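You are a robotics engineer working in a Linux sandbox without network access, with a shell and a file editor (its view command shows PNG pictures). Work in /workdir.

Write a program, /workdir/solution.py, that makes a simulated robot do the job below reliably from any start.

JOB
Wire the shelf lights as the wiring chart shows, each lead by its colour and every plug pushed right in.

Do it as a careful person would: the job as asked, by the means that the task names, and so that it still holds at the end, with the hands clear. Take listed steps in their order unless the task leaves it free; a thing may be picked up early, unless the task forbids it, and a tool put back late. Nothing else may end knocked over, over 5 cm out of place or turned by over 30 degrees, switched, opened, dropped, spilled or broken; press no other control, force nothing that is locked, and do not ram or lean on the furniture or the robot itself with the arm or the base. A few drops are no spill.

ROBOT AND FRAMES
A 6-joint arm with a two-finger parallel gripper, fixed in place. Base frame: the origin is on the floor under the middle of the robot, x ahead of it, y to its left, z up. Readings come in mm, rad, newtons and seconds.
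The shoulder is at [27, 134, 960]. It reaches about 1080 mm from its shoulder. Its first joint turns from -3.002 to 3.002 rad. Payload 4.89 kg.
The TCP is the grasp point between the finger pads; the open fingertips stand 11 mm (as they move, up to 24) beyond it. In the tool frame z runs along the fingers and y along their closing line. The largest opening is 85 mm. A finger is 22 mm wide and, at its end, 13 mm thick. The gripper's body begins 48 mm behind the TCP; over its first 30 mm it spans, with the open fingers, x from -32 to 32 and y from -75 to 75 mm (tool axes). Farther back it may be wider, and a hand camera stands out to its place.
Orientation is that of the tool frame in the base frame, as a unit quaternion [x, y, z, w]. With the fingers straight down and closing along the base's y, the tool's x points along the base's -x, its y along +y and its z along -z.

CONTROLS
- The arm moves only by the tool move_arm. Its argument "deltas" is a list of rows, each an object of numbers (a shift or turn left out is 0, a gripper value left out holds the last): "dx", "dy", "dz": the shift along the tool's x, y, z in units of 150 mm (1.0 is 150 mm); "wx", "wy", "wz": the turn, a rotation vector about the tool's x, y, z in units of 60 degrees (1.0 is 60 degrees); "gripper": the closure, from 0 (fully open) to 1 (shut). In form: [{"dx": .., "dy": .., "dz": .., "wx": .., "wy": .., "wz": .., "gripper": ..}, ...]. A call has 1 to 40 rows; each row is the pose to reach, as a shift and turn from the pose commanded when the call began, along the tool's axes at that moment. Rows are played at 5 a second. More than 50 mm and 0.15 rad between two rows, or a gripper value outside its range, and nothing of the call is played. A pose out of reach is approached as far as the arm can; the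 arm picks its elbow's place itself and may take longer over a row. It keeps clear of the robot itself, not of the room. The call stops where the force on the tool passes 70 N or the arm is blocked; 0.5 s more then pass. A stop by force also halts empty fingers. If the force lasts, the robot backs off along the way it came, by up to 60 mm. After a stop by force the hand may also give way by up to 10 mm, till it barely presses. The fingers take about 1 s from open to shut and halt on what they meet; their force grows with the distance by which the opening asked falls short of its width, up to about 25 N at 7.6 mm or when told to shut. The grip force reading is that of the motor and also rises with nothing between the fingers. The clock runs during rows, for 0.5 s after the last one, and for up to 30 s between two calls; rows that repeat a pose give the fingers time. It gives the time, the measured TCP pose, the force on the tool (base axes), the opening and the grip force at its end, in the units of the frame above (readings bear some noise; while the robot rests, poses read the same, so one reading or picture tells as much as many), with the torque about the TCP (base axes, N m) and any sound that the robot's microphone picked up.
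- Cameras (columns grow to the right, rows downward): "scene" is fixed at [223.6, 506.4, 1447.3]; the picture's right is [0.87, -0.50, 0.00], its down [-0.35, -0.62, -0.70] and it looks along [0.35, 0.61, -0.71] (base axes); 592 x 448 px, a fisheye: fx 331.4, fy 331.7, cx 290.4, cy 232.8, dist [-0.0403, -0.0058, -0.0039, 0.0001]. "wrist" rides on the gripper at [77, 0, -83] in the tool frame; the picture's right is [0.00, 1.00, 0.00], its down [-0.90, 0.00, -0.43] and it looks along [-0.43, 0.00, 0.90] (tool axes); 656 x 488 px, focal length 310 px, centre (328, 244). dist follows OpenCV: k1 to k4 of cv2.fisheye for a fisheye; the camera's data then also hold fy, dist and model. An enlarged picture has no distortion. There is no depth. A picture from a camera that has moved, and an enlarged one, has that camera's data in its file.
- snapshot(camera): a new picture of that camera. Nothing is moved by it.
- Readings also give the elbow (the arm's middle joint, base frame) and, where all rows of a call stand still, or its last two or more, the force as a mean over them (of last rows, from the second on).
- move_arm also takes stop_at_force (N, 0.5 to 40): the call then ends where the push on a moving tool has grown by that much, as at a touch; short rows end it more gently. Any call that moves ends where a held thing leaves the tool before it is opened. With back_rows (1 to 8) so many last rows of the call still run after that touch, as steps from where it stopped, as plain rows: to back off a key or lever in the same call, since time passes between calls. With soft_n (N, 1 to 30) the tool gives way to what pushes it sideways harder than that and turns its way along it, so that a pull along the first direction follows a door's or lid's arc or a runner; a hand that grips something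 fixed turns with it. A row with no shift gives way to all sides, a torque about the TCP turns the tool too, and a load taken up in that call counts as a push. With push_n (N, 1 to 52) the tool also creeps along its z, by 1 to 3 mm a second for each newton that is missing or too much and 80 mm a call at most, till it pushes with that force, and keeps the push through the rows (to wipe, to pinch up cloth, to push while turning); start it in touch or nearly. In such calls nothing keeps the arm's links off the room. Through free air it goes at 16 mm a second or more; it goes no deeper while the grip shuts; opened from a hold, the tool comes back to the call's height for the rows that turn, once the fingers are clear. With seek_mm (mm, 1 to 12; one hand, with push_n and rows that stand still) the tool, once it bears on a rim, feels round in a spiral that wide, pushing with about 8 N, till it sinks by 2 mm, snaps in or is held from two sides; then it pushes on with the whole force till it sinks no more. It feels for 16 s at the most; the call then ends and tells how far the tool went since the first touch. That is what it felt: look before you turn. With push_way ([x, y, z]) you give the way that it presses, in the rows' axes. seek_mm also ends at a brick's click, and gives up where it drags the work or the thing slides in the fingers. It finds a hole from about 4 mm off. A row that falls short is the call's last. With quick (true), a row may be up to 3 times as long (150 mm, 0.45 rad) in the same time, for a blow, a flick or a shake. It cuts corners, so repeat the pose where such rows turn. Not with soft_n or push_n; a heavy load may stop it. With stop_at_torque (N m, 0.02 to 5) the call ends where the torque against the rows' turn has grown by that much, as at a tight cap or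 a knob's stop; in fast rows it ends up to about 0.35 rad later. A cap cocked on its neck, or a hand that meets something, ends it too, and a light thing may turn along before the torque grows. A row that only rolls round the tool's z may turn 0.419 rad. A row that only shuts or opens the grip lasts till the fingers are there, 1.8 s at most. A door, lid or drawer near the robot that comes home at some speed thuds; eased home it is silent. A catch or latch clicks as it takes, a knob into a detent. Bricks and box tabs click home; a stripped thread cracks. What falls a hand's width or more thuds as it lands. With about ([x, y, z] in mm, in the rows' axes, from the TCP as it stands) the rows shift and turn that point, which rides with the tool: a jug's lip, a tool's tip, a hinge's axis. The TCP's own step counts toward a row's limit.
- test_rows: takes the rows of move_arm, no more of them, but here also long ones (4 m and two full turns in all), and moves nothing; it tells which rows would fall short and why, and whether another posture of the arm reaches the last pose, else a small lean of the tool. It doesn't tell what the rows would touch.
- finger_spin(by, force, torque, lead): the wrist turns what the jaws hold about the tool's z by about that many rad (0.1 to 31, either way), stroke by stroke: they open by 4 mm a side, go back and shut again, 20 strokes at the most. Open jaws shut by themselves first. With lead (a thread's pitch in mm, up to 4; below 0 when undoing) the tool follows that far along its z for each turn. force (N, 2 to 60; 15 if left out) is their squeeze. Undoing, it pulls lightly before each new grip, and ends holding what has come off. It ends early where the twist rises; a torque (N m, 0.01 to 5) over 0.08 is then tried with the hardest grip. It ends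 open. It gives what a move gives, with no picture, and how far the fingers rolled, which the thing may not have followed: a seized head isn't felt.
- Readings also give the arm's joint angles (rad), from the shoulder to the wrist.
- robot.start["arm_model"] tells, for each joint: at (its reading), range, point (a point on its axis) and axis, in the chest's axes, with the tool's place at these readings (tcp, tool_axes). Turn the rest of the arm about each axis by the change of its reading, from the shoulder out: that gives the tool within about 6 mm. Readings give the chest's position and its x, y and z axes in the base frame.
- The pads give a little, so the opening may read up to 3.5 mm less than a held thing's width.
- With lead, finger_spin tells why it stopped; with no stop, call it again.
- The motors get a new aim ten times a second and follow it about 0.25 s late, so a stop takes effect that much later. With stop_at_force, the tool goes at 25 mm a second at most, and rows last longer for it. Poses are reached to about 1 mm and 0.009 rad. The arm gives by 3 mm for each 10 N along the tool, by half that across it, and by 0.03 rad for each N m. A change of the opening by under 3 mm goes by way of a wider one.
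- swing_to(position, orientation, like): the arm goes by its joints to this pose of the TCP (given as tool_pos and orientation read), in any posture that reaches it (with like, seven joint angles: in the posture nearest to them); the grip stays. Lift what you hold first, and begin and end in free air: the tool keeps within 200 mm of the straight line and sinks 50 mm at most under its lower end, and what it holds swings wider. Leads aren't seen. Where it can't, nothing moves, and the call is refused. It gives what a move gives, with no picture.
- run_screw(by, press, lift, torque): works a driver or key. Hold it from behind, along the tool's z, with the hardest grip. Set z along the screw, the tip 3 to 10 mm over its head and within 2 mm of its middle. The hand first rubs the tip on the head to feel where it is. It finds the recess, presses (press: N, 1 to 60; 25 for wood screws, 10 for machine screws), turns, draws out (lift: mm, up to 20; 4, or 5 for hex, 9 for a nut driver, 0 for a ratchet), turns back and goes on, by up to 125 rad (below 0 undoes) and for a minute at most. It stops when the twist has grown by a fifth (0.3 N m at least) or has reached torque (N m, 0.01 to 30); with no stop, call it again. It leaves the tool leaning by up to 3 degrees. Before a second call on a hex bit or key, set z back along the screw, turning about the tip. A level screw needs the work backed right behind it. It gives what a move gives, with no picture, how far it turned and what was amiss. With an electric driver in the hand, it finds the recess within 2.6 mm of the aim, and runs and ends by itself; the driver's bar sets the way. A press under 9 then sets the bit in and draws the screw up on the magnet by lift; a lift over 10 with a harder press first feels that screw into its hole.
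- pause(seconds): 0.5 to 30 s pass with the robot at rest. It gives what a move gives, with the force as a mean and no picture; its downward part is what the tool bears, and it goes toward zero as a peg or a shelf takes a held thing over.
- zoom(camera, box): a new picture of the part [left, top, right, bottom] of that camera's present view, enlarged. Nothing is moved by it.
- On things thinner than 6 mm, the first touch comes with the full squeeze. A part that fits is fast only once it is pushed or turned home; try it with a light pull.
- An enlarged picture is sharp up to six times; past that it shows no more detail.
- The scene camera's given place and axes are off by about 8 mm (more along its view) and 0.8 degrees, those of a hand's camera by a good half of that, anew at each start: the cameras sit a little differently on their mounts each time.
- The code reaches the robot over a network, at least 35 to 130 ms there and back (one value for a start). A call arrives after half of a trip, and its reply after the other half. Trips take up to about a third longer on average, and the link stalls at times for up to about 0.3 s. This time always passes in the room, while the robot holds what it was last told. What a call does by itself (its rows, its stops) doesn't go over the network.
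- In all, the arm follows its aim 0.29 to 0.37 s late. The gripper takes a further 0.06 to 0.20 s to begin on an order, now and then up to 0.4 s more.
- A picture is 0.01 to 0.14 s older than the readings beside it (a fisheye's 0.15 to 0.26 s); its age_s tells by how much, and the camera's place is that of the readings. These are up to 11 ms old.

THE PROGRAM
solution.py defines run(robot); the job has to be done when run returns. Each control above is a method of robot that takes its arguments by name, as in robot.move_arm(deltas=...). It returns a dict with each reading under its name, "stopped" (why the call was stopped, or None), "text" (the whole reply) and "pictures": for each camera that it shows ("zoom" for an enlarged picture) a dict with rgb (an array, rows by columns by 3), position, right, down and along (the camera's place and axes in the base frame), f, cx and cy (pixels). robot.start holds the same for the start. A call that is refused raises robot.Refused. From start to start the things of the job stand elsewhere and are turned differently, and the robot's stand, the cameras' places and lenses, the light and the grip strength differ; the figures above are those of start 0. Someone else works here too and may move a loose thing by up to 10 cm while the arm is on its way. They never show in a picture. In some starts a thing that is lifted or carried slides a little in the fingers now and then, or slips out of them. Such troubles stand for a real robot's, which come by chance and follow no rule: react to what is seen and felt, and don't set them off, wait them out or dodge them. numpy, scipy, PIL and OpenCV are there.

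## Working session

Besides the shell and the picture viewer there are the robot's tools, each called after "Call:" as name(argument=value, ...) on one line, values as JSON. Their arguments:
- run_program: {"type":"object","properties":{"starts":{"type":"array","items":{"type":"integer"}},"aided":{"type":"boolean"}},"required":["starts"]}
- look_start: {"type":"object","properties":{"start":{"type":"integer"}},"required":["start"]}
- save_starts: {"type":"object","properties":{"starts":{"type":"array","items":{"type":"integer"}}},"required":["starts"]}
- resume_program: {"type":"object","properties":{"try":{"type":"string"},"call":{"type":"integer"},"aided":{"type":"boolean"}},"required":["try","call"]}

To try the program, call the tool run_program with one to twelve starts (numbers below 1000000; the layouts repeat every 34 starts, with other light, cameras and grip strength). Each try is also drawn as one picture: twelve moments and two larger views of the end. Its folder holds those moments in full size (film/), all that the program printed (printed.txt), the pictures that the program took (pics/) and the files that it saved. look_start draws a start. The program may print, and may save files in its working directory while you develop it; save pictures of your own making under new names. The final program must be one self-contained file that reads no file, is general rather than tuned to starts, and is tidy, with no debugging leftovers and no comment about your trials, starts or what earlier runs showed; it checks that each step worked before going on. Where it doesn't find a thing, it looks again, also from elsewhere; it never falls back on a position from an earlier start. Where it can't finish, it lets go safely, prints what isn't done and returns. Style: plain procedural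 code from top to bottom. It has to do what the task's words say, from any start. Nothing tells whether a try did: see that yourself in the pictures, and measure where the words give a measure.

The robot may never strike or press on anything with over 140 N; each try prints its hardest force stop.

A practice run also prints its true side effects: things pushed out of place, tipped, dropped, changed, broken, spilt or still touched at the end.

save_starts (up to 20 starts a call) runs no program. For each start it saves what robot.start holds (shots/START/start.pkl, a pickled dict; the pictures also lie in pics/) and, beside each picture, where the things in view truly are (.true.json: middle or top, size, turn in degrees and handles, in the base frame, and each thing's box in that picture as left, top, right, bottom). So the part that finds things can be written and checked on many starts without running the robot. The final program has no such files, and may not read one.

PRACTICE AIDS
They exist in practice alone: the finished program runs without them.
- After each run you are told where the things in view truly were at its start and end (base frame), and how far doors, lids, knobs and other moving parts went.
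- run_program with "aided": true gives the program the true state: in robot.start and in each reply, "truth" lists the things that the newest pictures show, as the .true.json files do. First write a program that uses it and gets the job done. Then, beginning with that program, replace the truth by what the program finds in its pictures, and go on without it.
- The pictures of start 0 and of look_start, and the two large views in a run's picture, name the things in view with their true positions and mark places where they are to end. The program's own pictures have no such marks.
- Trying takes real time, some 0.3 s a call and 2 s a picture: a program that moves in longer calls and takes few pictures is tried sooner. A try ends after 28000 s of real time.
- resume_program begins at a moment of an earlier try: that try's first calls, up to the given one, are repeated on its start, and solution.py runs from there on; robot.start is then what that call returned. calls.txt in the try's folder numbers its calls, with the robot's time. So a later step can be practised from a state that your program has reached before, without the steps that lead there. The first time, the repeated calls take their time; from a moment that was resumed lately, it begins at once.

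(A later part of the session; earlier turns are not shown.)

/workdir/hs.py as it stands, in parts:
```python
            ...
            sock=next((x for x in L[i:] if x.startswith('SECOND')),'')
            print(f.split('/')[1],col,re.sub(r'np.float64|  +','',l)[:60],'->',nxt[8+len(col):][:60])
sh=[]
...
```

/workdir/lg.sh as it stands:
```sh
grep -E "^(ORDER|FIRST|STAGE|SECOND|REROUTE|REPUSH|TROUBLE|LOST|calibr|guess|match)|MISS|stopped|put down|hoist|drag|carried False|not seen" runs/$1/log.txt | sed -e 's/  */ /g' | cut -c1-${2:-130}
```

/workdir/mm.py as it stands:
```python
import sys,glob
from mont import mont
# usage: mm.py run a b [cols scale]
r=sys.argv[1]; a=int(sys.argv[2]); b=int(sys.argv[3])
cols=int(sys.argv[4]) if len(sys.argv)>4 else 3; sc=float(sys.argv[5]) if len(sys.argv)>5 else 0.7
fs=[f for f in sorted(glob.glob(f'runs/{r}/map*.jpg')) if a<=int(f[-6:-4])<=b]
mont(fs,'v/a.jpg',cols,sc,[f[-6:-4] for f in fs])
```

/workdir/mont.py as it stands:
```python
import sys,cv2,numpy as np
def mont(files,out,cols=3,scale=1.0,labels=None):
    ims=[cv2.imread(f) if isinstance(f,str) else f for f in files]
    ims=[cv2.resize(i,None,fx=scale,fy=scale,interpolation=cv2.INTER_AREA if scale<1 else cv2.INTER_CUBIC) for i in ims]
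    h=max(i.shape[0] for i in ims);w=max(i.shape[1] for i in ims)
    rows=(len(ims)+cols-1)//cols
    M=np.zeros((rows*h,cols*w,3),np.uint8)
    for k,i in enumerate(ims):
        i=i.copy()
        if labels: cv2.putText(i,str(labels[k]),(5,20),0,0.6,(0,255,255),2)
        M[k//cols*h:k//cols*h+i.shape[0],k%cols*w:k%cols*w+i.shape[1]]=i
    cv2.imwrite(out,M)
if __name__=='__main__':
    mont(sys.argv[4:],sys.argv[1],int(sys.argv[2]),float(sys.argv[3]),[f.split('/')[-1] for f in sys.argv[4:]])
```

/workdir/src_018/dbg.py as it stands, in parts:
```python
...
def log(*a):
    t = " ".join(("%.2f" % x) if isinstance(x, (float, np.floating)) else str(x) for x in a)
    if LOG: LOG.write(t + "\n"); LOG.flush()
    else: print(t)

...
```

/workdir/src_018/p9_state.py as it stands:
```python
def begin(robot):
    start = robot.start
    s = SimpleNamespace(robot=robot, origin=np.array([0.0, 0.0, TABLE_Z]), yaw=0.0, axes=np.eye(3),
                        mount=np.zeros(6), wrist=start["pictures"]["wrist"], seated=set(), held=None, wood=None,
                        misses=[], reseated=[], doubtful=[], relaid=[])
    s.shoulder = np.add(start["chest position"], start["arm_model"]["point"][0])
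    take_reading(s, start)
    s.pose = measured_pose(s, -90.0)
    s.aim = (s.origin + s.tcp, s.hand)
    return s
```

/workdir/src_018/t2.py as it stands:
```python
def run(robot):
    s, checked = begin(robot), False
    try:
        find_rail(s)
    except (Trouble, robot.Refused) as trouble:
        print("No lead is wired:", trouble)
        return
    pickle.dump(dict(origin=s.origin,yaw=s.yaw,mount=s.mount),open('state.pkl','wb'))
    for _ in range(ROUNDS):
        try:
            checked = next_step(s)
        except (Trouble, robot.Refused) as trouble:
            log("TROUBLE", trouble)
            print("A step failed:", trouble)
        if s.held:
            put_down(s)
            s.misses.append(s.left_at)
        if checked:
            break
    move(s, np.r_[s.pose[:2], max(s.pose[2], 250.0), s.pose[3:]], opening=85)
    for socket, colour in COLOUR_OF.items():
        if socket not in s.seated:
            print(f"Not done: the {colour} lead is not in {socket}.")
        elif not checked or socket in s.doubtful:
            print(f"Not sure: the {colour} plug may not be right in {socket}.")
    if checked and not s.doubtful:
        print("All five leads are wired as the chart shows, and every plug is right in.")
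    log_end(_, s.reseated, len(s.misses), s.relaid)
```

View /workdir/v/a.jpg

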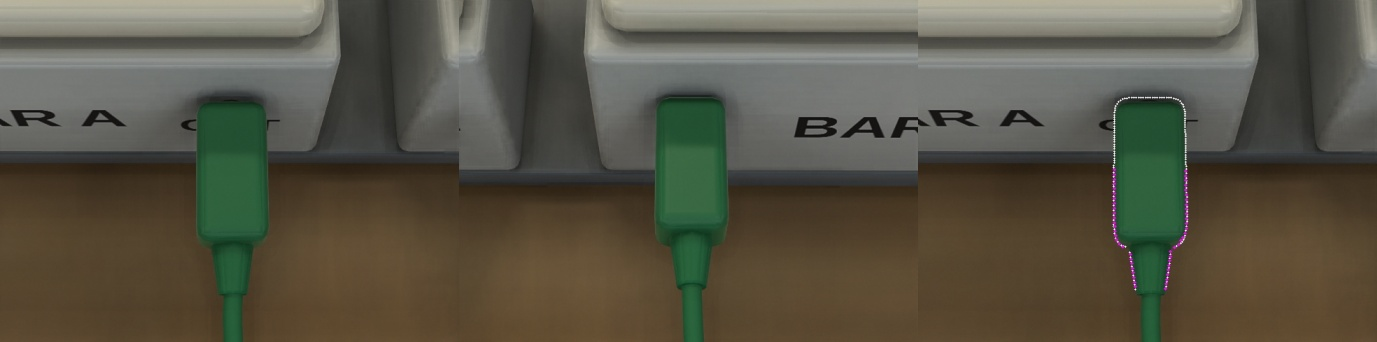

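```bash
cd /workdir && python - <<'EOF'
import glob,re,numpy as np
P=[];C=[]
for f in sorted(glob.glob('runs/01[78]*/log.txt')+glob.glob('runs/02[245]*/log.txt')):
    L=open(f).read().split('\n'); run=f.split('/')[1]
    for i,l in enumerate(L):
        if l.startswith('  hold'):
            ps=[]
            for x in L[i+1:]:
                if not x.startswith('  push'): break
                ps.append(x)
            if ps:
                v=[np.array(m.split(),float) for m in re.findall(r'\[(.*?)\]',ps[-1])]
                m=re.search(r'\] (\S+) room (\S+)',l)
                P.append((v[0][1],v[1][0],v[1][2],float(m.group(1)),float(m.group(2)),any('snap' in x for x in ps),v[0][0],run))
    S=[l for l in L if l.startswith('  seated')][-10:]
    if len(S)==10 and len({l[:26] for l in S})==10:
        o=np.array([re.search(r'off \[(.*?)\]',l).group(1).split() for l in S],float)[:,1]
        C+=[(x-np.median(o),x,l[9:26],run) for x,l in zip(o,S)]
a=np.array([p[:6] for p in P],float)
print(len(P),'end pos pct',np.percentile(a[:,0],[0,1,5,50,95,100]).round(2),'no snap',int((a[:,5]==0).sum()))
for p in sorted(P)[:8]: print([round(float(x),1) for x in p[:7]],p[7])
print('low room'); 
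for p in sorted(P,key=lambda p:p[4])[:6]: print([round(float(x),1) for x in p[:7]],p[7])
c=np.array([x[:2] for x in C]); print(len(C),np.percentile(c[:,0],[0,1,5,50,95,100]).round(2),np.percentile(c[:,1],[0,1,5,50,95,100]).round(2))
for x in sorted(C)[:6]: print(round(x[0],2),x[1:])
EOF
sh lg.sh 025_start477 120 | sed -n '/FIRST black/,$p' | sed 's/np.float64//g' | head -22; python mm.py 025_start477 1 15 3 0.62
```

```text
550 end pos pct [-7.88 -2.53 -0.77  0.44  1.5   3.25] no snap 8
[-7.9, -1.8, -2.3, 25.6, 4.2, 0.0, 422.1] 017_start20
[-7.0, -1.4, 0.3, 22.7, 6.1, 0.0, 318.1] 017_start23
[-6.8, -0.9, 2.0, 24.4, 5.6, 0.0, 320.1] 022_start307
[-4.0, -4.0, 4.3, 16.3, 3.8, 1.0, 421.9] 017_start20
[-3.0, 1.6, 2.6, 16.7, 4.3, 0.0, 0.4] 022_start307
[-2.6, 0.6, 4.4, 20.3, 4.2, 1.0, -0.1] 017_start19
[-2.5, 3.5, 2.5, 25.0, 5.9, 0.0, -0.5] 022_start307
[-2.2, -0.6, 0.6, 16.3, 4.0, 0.0, 0.3] 022_start307
low room
[-2.0, -8.6, 4.4, 12.1, 1.0, 1.0, 518.0] 025_start127
[0.0, -2.0, 0.1, 24.7, 3.3, 1.0, 67.6] 025_start443
[-1.3, -0.0, 4.1, 25.4, 3.4, 1.0, 67.5] 024_start239
[1.6, -2.2, -0.9, 25.2, 3.5, 1.0, 280.6] 022_start169
[0.6, -4.1, 3.3, 25.3, 3.5, 1.0, 243.3] 022_start307
[0.5, 0.3, -0.1, 23.4, 3.5, 1.0, 67.4] 017_start21
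480 [-1.18 -0.51 -0.32  0.    0.37  2.2 ] [-0.88 -0.16  0.02  0.47  0.92  2.72]
-1.18 (np.float64(-0.88), 'bar A IN 40 c=[42', '017_start20')
-0.7 (np.float64(-0.52), 'bar A OUT 39 c=[5', '025_start127')
-0.59 (np.float64(-0.18), 'sign IN 33 c=[  0', '018_start72')
-0.58 (np.float64(-0.04), 'driver LIGHTS 38 ', '022_start187')
-0.55 (np.float64(0.05), 'sign IN 31 c=[ -0', '017_start19')
-0.5 (np.float64(0.11), 'driver PRICE 36 c', '017_start18')
FIRST black [713.37 -52.73 8.3 ]
 MISS
ORDER black [] 5.11 589.40
FIRST black [714.62 -53.12 8.3 ]
 MISS
ORDER black [] 0.01 722.90
FIRST black [ 433.27 -218.57 8.3 ]
 hoist ((100.0), (-185.0)) driver SENSOR bent -1 -1 [114, 1]
SECOND black [ 135.27 -175.53 8.3 ] sensor OUT 815.90
```

View /workdir/v/a.jpg

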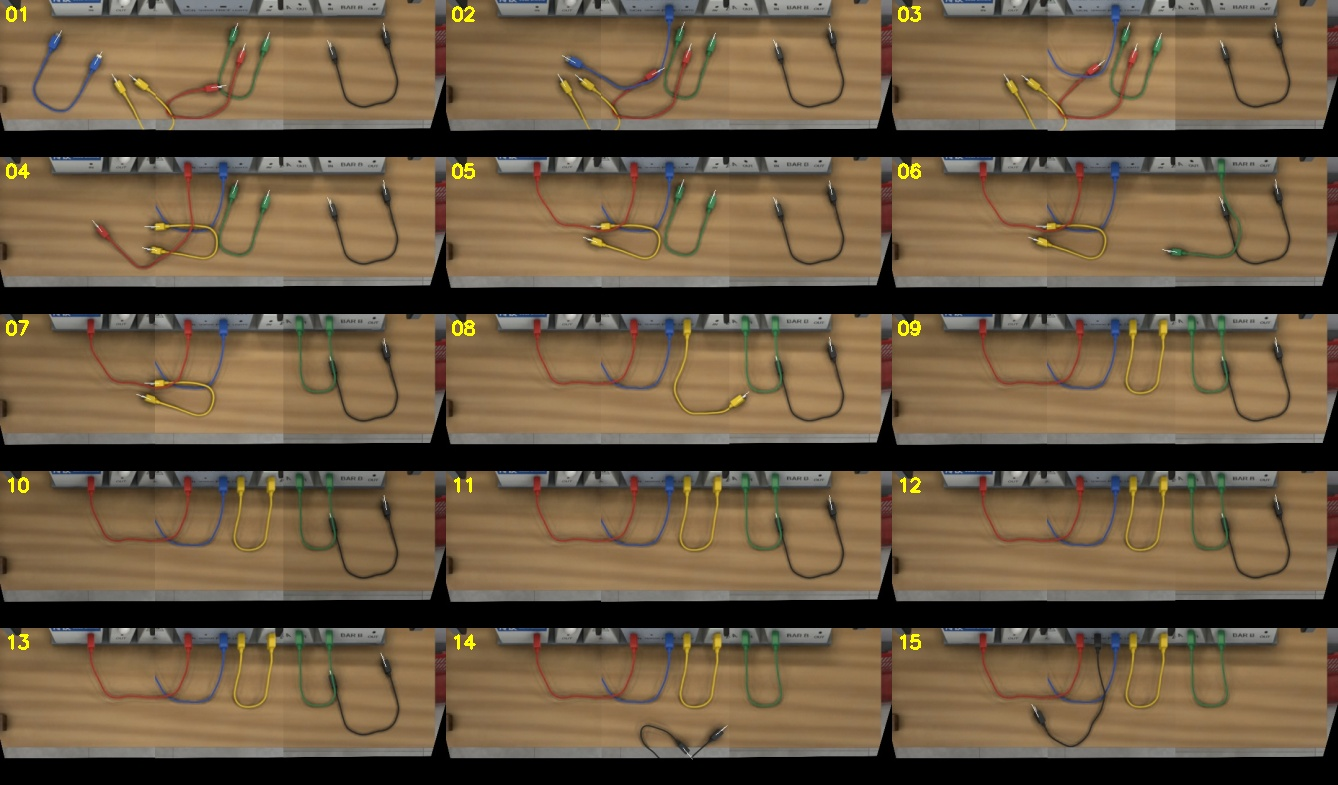

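```bash
cd /workdir && python - <<'EOF'
import glob,re
for f in sorted(glob.glob('runs/01[478]*/log.txt')+glob.glob('runs/02[0245]*/log.txt')):
    L=open(f).read().split('\n'); run=f.split('/')[1]
    edge=[l for l in L if l.startswith('table')][0][6:13]
    for i,l in enumerate(L):
        if l.startswith('PINCH') and 'None None' not in l:
            c=l.split()[1]; seg=[]
            for x in L[i+1:]:
                seg.append(x)
                if x.startswith('  loose '+c): break
            sh=[x.split()[1] for x in seg if x.startswith('  shut')]; st=[x[11:] for x in seg if x.startswith('  straight')]
            print(run,edge,c,re.sub(r'np.float64|\s+',' ',l[l.index('['):l.index(']')+1]),'shut',sh,st,seg[-1][8+len(c):][:62] if st else '')
EOF
awk '/^FIRST black/{n++} n==1' runs/025_start477/log.txt | head -4 | sed 's/  */ /g' | cut -c1-150;  awk '/^FIRST black/{n++} n==1' runs/018_start61/log.txt | head -4 | sed 's/  */ /g' | cut -c1-150
```

```text
017_start26 -250.00 blue [-101.73 -158.09 8.3 ] shut ['3.30'] ['505.00 -195.00']  [([210.0, -160.0], 150, 0.96), ([447.0, -170.0], -140, 0.98)]
018_start61 -250.00 black [ 589.12 -199.35 8.3 ] shut ['3.40'] ['520.00 -195.00']  [([426.0, -190.0], -150, 0.82), ([180.0, -176.0], 70, 0.82)]
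018_start67 -250.00 yellow [ 102.27 -207.83 8.3 ] shut ['3.30'] ['470.00 -195.00']  [([409.0, -202.0], -40, 0.96), ([188.0, -173.0], 30, 0.98)]
018_start79 -250.00 red [ 244.24 -214.94 8.3 ] shut ['3.20'] ['545.00 -195.00']  [([517.0, -173.0], -30, 0.99), ([237.0, -213.0], 20, 0.86)]
020_start103 -250.00 red [ 420.22 -209.94 8.3 ] shut ['2.40'] ['545.00 -195.00']  [([437.0, -170.0], -150, 0.98), ([165.0, -159.0], 70, 0.91)]
022_start163 -250.00 black [ 580.02 -196.48 8.3 ] shut ['2.70'] ['520.00 -195.00']  [([435.0, -182.0], -140, 0.83), ([180.0, -181.0], 70, 0.8)]
022_start169 -250.00 yellow [ 107.92 -203.8 8.3 ] shut ['3.10'] ['470.00 -195.00']  [([186.0, -174.0], 30, 0.99), ([411.0, -205.0], -50, 0.94)]
022_start169 -250.00 red [ 263.73 -203.1 8.3 ] shut ['3.60'] ['545.00 -195.00']  [([193.0, -176.0], 70, 1.0), ([453.0, -175.0], -110, 0.9)]
022_start205 -250.00 yellow [ 125.27 -218.67 8.3 ] shut ['3.40'] ['450.00 -170.00']  [([391.0, -181.0], -10, 0.98), ([219.0, -167.0], 20, 0.97)]
024_start239 -250.00 yellow [ 123.73 -211.72 8.3 ] shut ['3.20'] ['450.00 -170.00']  [([154.0, -159.0], 80, 0.97), ([361.0, -201.0], -140, 0.74)]
025_start239 -250.00 black [ 732.31 -118.33 8.3 ] shut ['2.80'] ['520.00 -195.00']  [([258.0, -184.0], 0, 0.99), ([359.0, -161.0], 20, 0.92)]
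025_start443 -250.00 black [ 732.74 -120.87 8.3 ] shut ['2.20'] ['520.00 -195.00']  [([285.0, -181.0], 30, 0.93), ([191.0, -162.0], 0, 0.75)]
025_start477 -250.00 black [ 732.37 -119.41 8.3 ] shut ['1.40'] [] 
025_start477 -250.00 black [ 729.85 -191.59 8.3 ] shut ['0.90'] [] 
025_start477 -250.00 black [ 741.07 -170.43 8.3 ] shut ['1.70'] ['520.00 -195.00']  [([433.0, -219.0], -50, 0.88), ([353.0, -250.0], -140, 0.72)]
025_start511 -250.00 black [ 732.33 -119.43 8.3 ] shut ['0.20'] [] 
025_start511 -250.00 black [ 736.7 -133.07 8.3 ] shut ['2.20'] ['520.00 -195.00']  [([315.0, -190.0], 70, 0.93), ([225.0, -185.0], 70, 0.87)]
FIRST black [713.37 -52.73 8.3 ]
 near 28 c=[712.49 -54.23 8.08] hd=14.4 pitch=-3.6 roll=2.2 seen=0.77 err=-1.00 sc=-1.00 cov 0.00
 over 29 c=[712.29 -54.47 8.48] hd=15.8 pitch=-1.2 roll=2.0 seen=0.81 err=-1.00 sc=-1.00 grip None
 MISS
FIRST black [675.09 -85.94 8.3 ]
 near 19 c=[674.02 -88. 8.06] hd=26.4 pitch=-1.4 roll=3.2 seen=0.87 err=0.06 sc=-1.00 cov 0.00
 MISS
 on top {('green', 'black'), ('red', 'blue')}
```

```bash
cd /workdir && ls && wc -l src/* && cat src/p8_plugging.py
```

```text
__pycache__
ba0.pkl
ba0.py
base.py
build.sh
ed.py
final.py
geo.py
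hs.py
lay.pkl
lay.py
lg.sh
m1.py
m2.py
m3.py
m4.py
m5.py
m6.py
mk3.py
mm.py
mont.py
off.py
old_map.txt
ot.pkl
ot.py
ot2.py
pics
runs
shots
solution.py
solution_019.py
src
src_014
src_017
src_018
start0
t.py
tails.py
v
   45 src/dbg.py
   82 src/p1_head.py
  117 src/p2_motion.py
   99 src/p3_pictures.py
  148 src/p4_rail.py
  153 src/p5_plugs.py
  132 src/p6_survey.py
  181 src/p7_hand.py
  200 src/p8_plugging.py
  153 src/p8b_plan.py
   17 src/p9_state.py
   12 src/t1.py
   29 src/t2.py
   23 src/t3.py
 1391 total
# ---------------------------------------------------------------- carrying and plugging in

CARRY_H, CLEAR_H, STAND_OFF = 66.0, 150.0, -105.0
TWIST_COST = 80.0


def loop_gap(colour, point):
    """How far a point lies outside the loop that this lead makes once it is plugged in."""
    left, right = (SOCKETS[name][0] for name in CHART[colour])
    half = (right - left) / 2
    radius = min(half, 90.0)
    du = np.maximum(abs(point[0] - left - half) - half + radius, 0.0)
    dv = np.maximum(-point[1] - LEADS[colour].loop + radius, 0.0)
    return np.hypot(du, dv) - radius


def wired(s):
    return [colour for colour, sockets in CHART.items() if s.seated.issuperset(sockets)]


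def lies_under(s, colour):
    """Whether a lead that is still loose lies on this one."""
    return any((other, colour) in s.on_top for other in CHART if other not in wired(s))


def carry(s, *places):
    """Take the held plug through these (u, v, h, heading). Returns False if it snags or slips out."""
    poses = [hold_pose(s.held, place[:3], place[3]) for place in places]
    done = move(s, *poses, step=25.0, rest=0, stop_at_force=6.0)
    log("  carried", done, s.halt, held_plug(s).centre, s.force, s.width)
    return done and holding(s)


def within_reach(s, u, v, h, heading=0.0):
    """The place nearest to this one where the arm can hold the plug."""
    shifts = [(du, dv) for du in np.arange(-400.0, 401.0, 10.0) for dv in np.arange(-60.0, 101.0, 10.0)
              if v + dv > min(v, s.table_edge + 60.0) - 1.0]
    for du, dv in sorted(shifts, key=lambda shift: np.hypot(shift[0], 2.0 * shift[1])):
        pose = hold_pose(s.held, (u + du, v + dv, h), heading)
        if reach_left(s, pose) > 0 and room_left(pose, 20.0) > 3:
            return u + du, v + dv, h, heading
    raise Trouble("the place is out of reach")


def crowding(s, colour, coming=()):
    """Places (u, v) on the table, and how hard a plug of this lead would be to pick up at each."""
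    u, v = s.places[::5, ::5, 0], s.places[::5, ::5, 1]
    cables = np.any([s.maps[other] for other in CHART if other != colour], axis=0).astype(np.float32)
    cost = 400.0 * cv2.GaussianBlur(cables, (0, 0), 18.0)[::5, ::5]
    outside = np.max([s.table_edge + 55.0 - v, v + 90.0, -90.0 - u, u - s.table_end + 80.0], axis=0)
    cost = cost + 8.0 * np.maximum(0.0, outside)
    for other in {*wired(s), *coming} - {colour}:
        cost += 5.0 * np.clip(38.0 - loop_gap(other, (u, v)), 0.0, 60.0)
    for other, plugs in s.loose.items():
        for plug in plugs if other != colour else []:
            cost += 8.0 * np.maximum(0.0, 55.0 - np.hypot(u - plug.centre[0], v - plug.centre[1]))
    return u.ravel(), v.ravel(), cost.ravel()


def lift_lead(s):
    """Raise the held lead till all of it hangs clear of the table. Returns False if it snags or slips out.

    A lead that lies on it may come along, so then it is raised farther from the table's edge.
    """
    u, v, h = held_plug(s).centre
    inward = 50.0 * lies_under(s, s.held.colour)
    return carry(s, (u, v, max(h, 35.0), s.pose[3]),
                 within_reach(s, u, max(v, min(v + inward, STAND_OFF)), CLEAR_H, s.pose[3]),
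                 within_reach(s, u, STAND_OFF + inward, LEADS[s.held.colour].length + 15.0))


def landing(s, colour, side):
    """The best place on this side (1: right, -1: left) of a lead's first plug for its second: (cost, u, v)."""
    (first, second), length = CHART[colour][::side], LEADS[colour].length
    us, vs, costs = crowding(s, colour)
    aside = (us - SOCKETS[first][0]) * side
    costs += 2.0 * np.abs(np.hypot(aside, vs) - 0.68 * length) + 5.0 * np.maximum(0.0, 0.3 * length - aside)
    for place in s.misses:
        costs += 3.0 * np.maximum(0.0, 40.0 - np.hypot(us - place[0], vs - place[1]))
    return min((costs[k] + 150.0 * (not choose_grip(s, plug_at((us[k], vs[k], LYING_H), -85.0 * side), [second])),
                us[k], vs[k]) for k in np.argsort(costs)[:120:8])


def lay_and_insert(s, bent_to=0):
    """Lift the held lead, lay its other plug down on a clear place, and put the held plug in.

    The cable stays untwisted if that place is on the side that it is bent to. A lead that
    fell badly from one of its sockets is begun at the other.
    """
    colour, length, options = s.held.colour, LEADS[s.held.colour].length, []
    for side, socket in zip((1, -1), CHART[colour]):
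        cost, u, v = landing(s, colour, side)
        too_far = reach_left(s, hold_pose(s.held, seated_plug(socket).centre, 0.0)) < 0
        cost += 1000.0 * too_far + TWIST_COST * (side == -bent_to) + 250.0 * s.bad_starts.count(socket)
        options.append((cost, socket, side, u, v))
    _, socket, side, u, v = min(options)
    s.landings.append(np.array([u, v, LYING_H]))
    log("  hoist", (u, v), socket, "bent", bent_to, side, [round(option[0]) for option in options])
    # The stiff cable leaves the plug backwards, so its end hangs well behind the hand.
    steps = ((45.0, 65.0, length + 15.0), (-0.1 * length, 55.0, 0.85 * length), (-0.4 * length, 50.0, CLEAR_H))
    if lift_lead(s) and carry(s, *[within_reach(s, u + side * du, v + dv, h) for du, dv, h in steps]):
        insert(s, socket)


def lay_straight(s):
    """Lift a lead that is held by its cable, and lay it down along the clearest part of the table."""
    length = LEADS[s.held.colour].length
    us, vs, costs = (values.reshape(s.places[::5, ::5].shape[:2]) for values in crowding(s, s.held.colour))
    span = int(0.85 * length / 5.0)
    costs = costs[:, :-span] + costs[:, span:] + 0.1 * np.abs(us[:, :-span] - 200.0)
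    row, column = np.unravel_index(np.argmin(costs), costs.shape)
    u, v = us[row, column + span], vs[row, column]
    log("  straight", u, v)
    steps = ((45.0, length + 15.0), (0.45 * length, CLEAR_H), (0.7 * length, 20.0))
    if lift_lead(s) and carry(s, *[within_reach(s, u - du, v, h, 90.0) for du, h in steps]):
        let_go(s)


def put_down(s, coming=()):
    """Lay the held plug on a clear spot nearby, pointing at the devices."""
    if holding(s):
        start, h = held_plug(s).centre, max(held_plug(s).centre[2], 35.0)
        us, vs, costs = crowding(s, s.held.colour, coming)
        costs = costs + np.hypot(us - start[0], vs - start[1])
        for plug in s.loose[s.held.colour]:
            if np.linalg.norm(plug.centre - s.taken_from) > 10.0:
                costs += 8.0 * np.maximum(0.0, 55.0 - np.hypot(us - plug.centre[0], vs - plug.centre[1]))
        for k in np.argsort(costs):
            pose = hold_pose(s.held, (us[k], vs[k], LYING_H), 0.0)
            if reach_left(s, pose) > 10 and room_left(pose, 30.0) > 5:
                log("  put down at", us[k], vs[k])
                carry(s, (*start[:2], h, s.pose[3]), (us[k], vs[k], h, 0.0))
                break
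    if holding(s):
        move(s, hold_pose(s.held, (*held_plug(s).centre[:2], LYING_H + 0.5), s.pose[3]), step=10.0, stop_at_force=4.0)
    let_go(s)


def push_home(s, pose):
    """Push from this pose till the plug goes no farther, then ease off. Returns whether it snapped."""
    pose, snapped, push, advance = pose.copy(), False, 0.0, 7.0
    for _ in range(8):
        pose[1] += advance
        moved = move(s, pose, step=2.5, rest=3)
        push, snapped = -s.force[1], snapped or bool(s.reply.get("heard"))
        log("  push %.1f" % advance, held_plug(s).centre - (0, -15, 45), s.force, s.reply.get("heard"), s.halt)
        if not moved or push > 18.0 or held_plug(s).centre[1] > 6.0 - BODY / 2:
            break
        advance = np.clip((23.0 - push) / 3.3, 1.5, 5.0)
    for _ in range(3):
        if push < 4.0:
            break
        move(s, s.pose - (0, min((push - 1.0) / 3.6, 5.0), 0, 0, 0), step=2.5, rest=3)
        push = -s.force[1]
    return snapped


def insert(s, socket):
    """Bring the held plug to its socket and push it in. Returns whether it went home."""
    u, pin = SOCKETS[socket][0], LEADS[s.held.colour].pin
    for shift in ((0.0, 0.0), (0.0, 0.0), (0.0, 1.5), (0.0, -1.5)):
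        # Dipped, the plug shows against the wood rather than against the devices.
        pose = hold_pose(s.held, (u, STAND_OFF, CARRY_H), 0.0)
        while pose[4] > s.held.tilt - 20.0 and reach_left(s, pose - (0, 0, 0, 0, 2)) > 0:
            pose[4] -= 2.0
        if not (move(s, pose, step=25.0, rest=2, stop_at_force=6.0) and holding(s) and see_held(s)):
            return False
        target = np.array([u + shift[0], -BODY / 2 - pin - 3.0, SOCKET_H + shift[1]])
        pose, home = hold_pose(s.held, target, 0.0), hold_pose(s.held, seated_plug(socket).centre, 0.0)
        log("  hold", s.held.offset, s.held.tilt, "room", room_left(home, 27.0), "reach", reach_left(s, home))
        if room_left(home, 27.0) < 1.0 or reach_left(s, home) < -5.0:
            return False
        if not move(s, pose - (0, 22, -3, 0, 0), pose - (0, 10, 0, 0, 0), pose, step=20.0, rest=3):
            return False
        miss = (held_plug(s).centre - target) * (1, 0, 1)
        pose[:3] -= np.where(np.abs(miss) > 0.5, 0.7 * miss, 0.0)
        if push_home(s, pose) or held_plug(s).centre[1] > -BODY / 2 - 1.0:
            s.seated.add(socket)
            let_go(s)
            return True
        if not (move(s, pose - (0, 15, 0, 0, 0), step=10.0) and holding(s)):
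            return False
    return False


def unplug(s, socket):
    """Draw a plug out of its socket. Returns whether it is held."""
    colour, plug = COLOUR_OF[socket], see_seated(s, socket)
    grip = plug and (choose_grip(s, plug, CHART[colour]) or choose_grip(s, plug, [socket]))
    if not grip:
        return False
    travel(s, grip_pose(plug, *grip) + (0, 0, 32, 0, 0), opening=LEADS[colour].width + 9.0)
    if not close_on(s, colour, LEADS[colour].width, plug, *grip):
        return False
    s.seated.discard(socket)
    move(s, s.pose - (0, 25, 0, 0, 0), step=5.0)
    log("  unplugged", s.width, s.force, s.halt, s.reply.get("heard"))
    return carry(s, (SOCKETS[socket][0], STAND_OFF, CARRY_H, 0.0))
```

```bash
cd /workdir && cat src/p8b_plan.py src/t2.py src/p9_state.py; cat build.sh final.py
```

```text
# ---------------------------------------------------------------- what to do next

def caged(plug, loops, margin=28.0):
    return [colour for colour in loops if loop_gap(colour, plug.centre) < margin]


def bent_side(s, colour, plug):
    """1 if the lead curves off to this plug's right, -1 if to its left; its other plug tells the opposite."""
    cable = s.places[s.maps[colour]]
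    for other in s.loose[colour]:
        cable = cable[np.linalg.norm(cable - other.centre, axis=1) > 30.0]
    middle = np.vstack([cable, plug.centre]).mean(0)
    aside = sum((middle - other.centre) @ other.axes[:, 0] * (1 if other is plug else -1) for other in s.loose[colour])
    return 1 if aside > 0 else -1


def rate_plugs(s, colour):
    """Note for each loose plug of a lead which side its cable is bent to, and its trouble as the first one."""
    costs = {side: landing(s, colour, side)[0] for side in (1, -1)}
    for plug in s.loose[colour]:
        plug.bent_to = bent_side(s, colour, plug)
        plug.landing = min(costs[plug.bent_to], costs[-plug.bent_to] + TWIST_COST) / 100.0
        plug.trouble = 5.0 * misses_at(s, plug)
        if not choose_grip(s, plug, CHART[colour]):
            plug.trouble += 2.0 if any_grip(s, plug) else 20.0


def first_plug(s, colour, loops, now=False):
    """For a lead lying loose: the plug to take first were these loops wired, and a cost for its trouble."""
    options = []
    for plug in s.loose[colour]:
        cost = plug.trouble + 10.0 * bool(caged(plug, loops)) + now * plug.landing
        for other in s.loose[colour]:
            if other is not plug:
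                cost += sum(1.0 + (LEADS[loop].length > 350) for loop in caged(other, loops))
        options.append((plug, cost))
    return min(options, key=lambda option: option[1], default=(None, 50.0))


def out_of_hand(s, plug):
    return misses_at(s, plug) > 1 or not any_grip(s, plug)


def take(s, colour, rough, sockets=()):
    """Pick up a loose plug, with a grip that suits the sockets if there is one. Returns whether it is held."""
    s.misses.append(rough.centre)
    plug = see_loose(s, colour, rough)
    if plug and (not plug.covered or misses_at(s, rough) > 2) and grasp(s, colour, plug, sockets):
        s.misses.pop()
        return True
    log("  MISS")
    return False


def free_lead(s, colour):
    """Lay a lead out afresh by its cable, if none of its plugs can be had. Returns whether that was tried."""
    if any(not (out_of_hand(s, plug) or caged(plug, wired(s))) for plug in s.loose[colour]):
        return False
    if s.relaid.count(colour) > 3 or lies_under(s, colour):
        return False
    pinch = find_pinch(s, colour)
    log("PINCH", colour, pinch and pinch.centre, pinch and pinch.grip)
    if pinch is None:
        return False
    s.relaid.append(colour)
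    s.misses.append(pinch.centre)
    travel(s, grip_pose(pinch, *pinch.grip) + (0, 0, 32, 0, 0), opening=26.0)
    if close_on(s, colour, CABLE, pinch, *pinch.grip):
        lay_straight(s)
    return True


def start_lead(s):
    """Choose the lead that is least in the others' way, and put its first plug in."""
    done = wired(s)
    left = [colour for colour in LEADS if colour not in done]
    if any(free_lead(s, colour) for colour in left):
        return
    for colour in left:
        rate_plugs(s, colour)

    def trouble(order):
        return sum(first_plug(s, colour, done + list(order[:k]), k == 0)[1] * (1.02 if k == 0 else 1.0)
                   + 12.0 * sum((later, colour) in s.on_top for later in order[k + 1:])
                   for k, colour in enumerate(order))

    colour, *others = min(permutations(left), key=trouble)
    log("ORDER", colour, others, trouble([colour] + others), s.reply["time"])
    for other in others:
        # A lead whose plugs would both end up under the new loop is first moved aside.
        plug, cost = first_plug(s, other, done)
        if first_plug(s, other, done + [colour])[1] > cost + 6.0 and caged(plug, [colour]) and not out_of_hand(s, plug):
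            log("STAGE", other, plug.centre)
            if take(s, other, plug):
                put_down(s, [colour])
            return
    plug, _ = first_plug(s, colour, done, now=True)
    log("FIRST", colour, plug and plug.centre)
    if plug and take(s, colour, plug, CHART[colour]):
        lay_and_insert(s, plug.bent_to)


def finish_lead(s, colour):
    """Put in a lead's second plug; if that can't be had, unplug the lead and lay it out afresh."""
    first, socket = sorted(CHART[colour], key=lambda name: name not in s.seated)
    plug = s.loose[colour][0] if s.loose[colour] else None
    log("SECOND", colour, plug and plug.centre, socket, s.reply["time"])
    if plug is None or out_of_hand(s, plug) or (caged(plug, wired(s), 0.0) and colour not in s.relaid):
        log("REROUTE", colour, first)
        s.relaid.append(colour)
        s.bad_starts.append(first)
        s.misses += s.landings[-1:]
        if unplug(s, first):
            lay_and_insert(s)
    elif take(s, colour, plug, [socket]):
        start, heading = held_plug(s).centre, s.pose[3]
        halfway = (start[:2] + (SOCKETS[socket][0], STAND_OFF)) / 2
        if carry(s, (*(start - 15.0 * ahead(heading))[:2], 35.0, heading), (*halfway, CARRY_H, heading / 3)):
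            insert(s, socket)


def check_plugs(s):
    """Look closely at each plug, and seat one again that stands out or askew. Returns whether none had to be."""
    s.doubtful = []
    for socket in [name for name in SOCKETS if name in s.seated]:
        plug = see_seated(s, socket)
        if plug and plug.centre[1] > -BODY / 2 - 1.0 and abs(heading_of(plug.axes[:, 1])) < 4.0:
            continue
        if s.reseated.count(socket) < 2:
            log("REPUSH", socket)
            s.reseated.append(socket)
            if unplug(s, socket):
                insert(s, socket)
            return False
        s.doubtful.append(socket)
    return True


def next_step(s):
    """Look at the table and do what is due. Returns True when nothing is."""
    survey(s, (0.0, 310.0, 620.0))
    if not all(s.loose[colour] or colour in wired(s) for colour in CHART):
        survey(s, (-50.0, 155.0, 465.0, 660.0))
    begun = [colour for socket, colour in COLOUR_OF.items() if socket in s.seated and colour not in wired(s)]
    if begun:
        finish_lead(s, begun[0])
    elif len(wired(s)) < len(CHART):
        start_lead(s)
    else:
        return check_plugs(s)
    return False


def run(robot):
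    """Find the rail, then look and act by turns till every plug is in and checked."""
    s, checked = begin(robot), False
    try:
        find_rail(s)
    except Exception as trouble:
        print("No lead is wired:", trouble)
        return
    pickle.dump(dict(origin=s.origin,yaw=s.yaw,mount=s.mount),open('state.pkl','wb'))
    for _ in range(ROUNDS):
        try:
            checked = next_step(s)
        except Exception as trouble:
            log("TROUBLE", __import__("traceback").format_exc())
            print("A step failed:", trouble)
        if s.held:
            put_down(s)
            s.misses.append(s.left_at)
        if checked:
            break
    move(s, np.r_[s.pose[:2], max(s.pose[2], CLEAR_H), s.pose[3:]], RESTING_POSE, opening=85)
    for socket, colour in COLOUR_OF.items():
        if socket not in s.seated:
            print(f"Not done: the {colour} lead is not in {socket}.")
        elif not checked or socket in s.doubtful:
            print(f"Not sure: the {colour} plug may not be right in {socket}.")
    if checked and not s.doubtful:
        print("All five leads are wired as the chart shows, and every plug is right in.")
    log_end(_, s.reseated, len(s.misses), s.relaid)


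# ---------------------------------------------------------------- the job

def begin(robot):
    """The state that all steps share."""
    start = robot.start
    s = SimpleNamespace(robot=robot, origin=np.array([0.0, 0.0, TABLE_Z]), yaw=0.0, axes=np.eye(3),
                        mount=np.zeros(6), wrist=start["pictures"]["wrist"], seated=set(), held=None, wood=None,
                        misses=[], landings=[], bad_starts=[], relaid=[], reseated=[], doubtful=[])
    s.shoulder = np.add(start["chest position"], start["arm_model"]["point"][0])
    take_reading(s, start)
    s.pose = measured_pose(s, -90.0)
    s.aim = (s.origin + s.tcp, s.hand)
    return s


cat src/p1_head.py src/dbg.py src/p[2-9]*.py src/$1 > solution.py
import glob, re
parts = ["src/p1_head.py"] + sorted(glob.glob("src/p[2-9]*.py")) + ["src/t2.py"]
texts = []
for p in parts:
    lines = [l for l in open(p).read().split("\n")
             if not re.match(r"\s*(log|log_fit|log_map|log_end|pickle\.dump)\(", l)]
    texts.append("\n".join(lines).strip("\n"))
open("solution.py", "w").write("\n\n\n".join(texts) + "\n")
```

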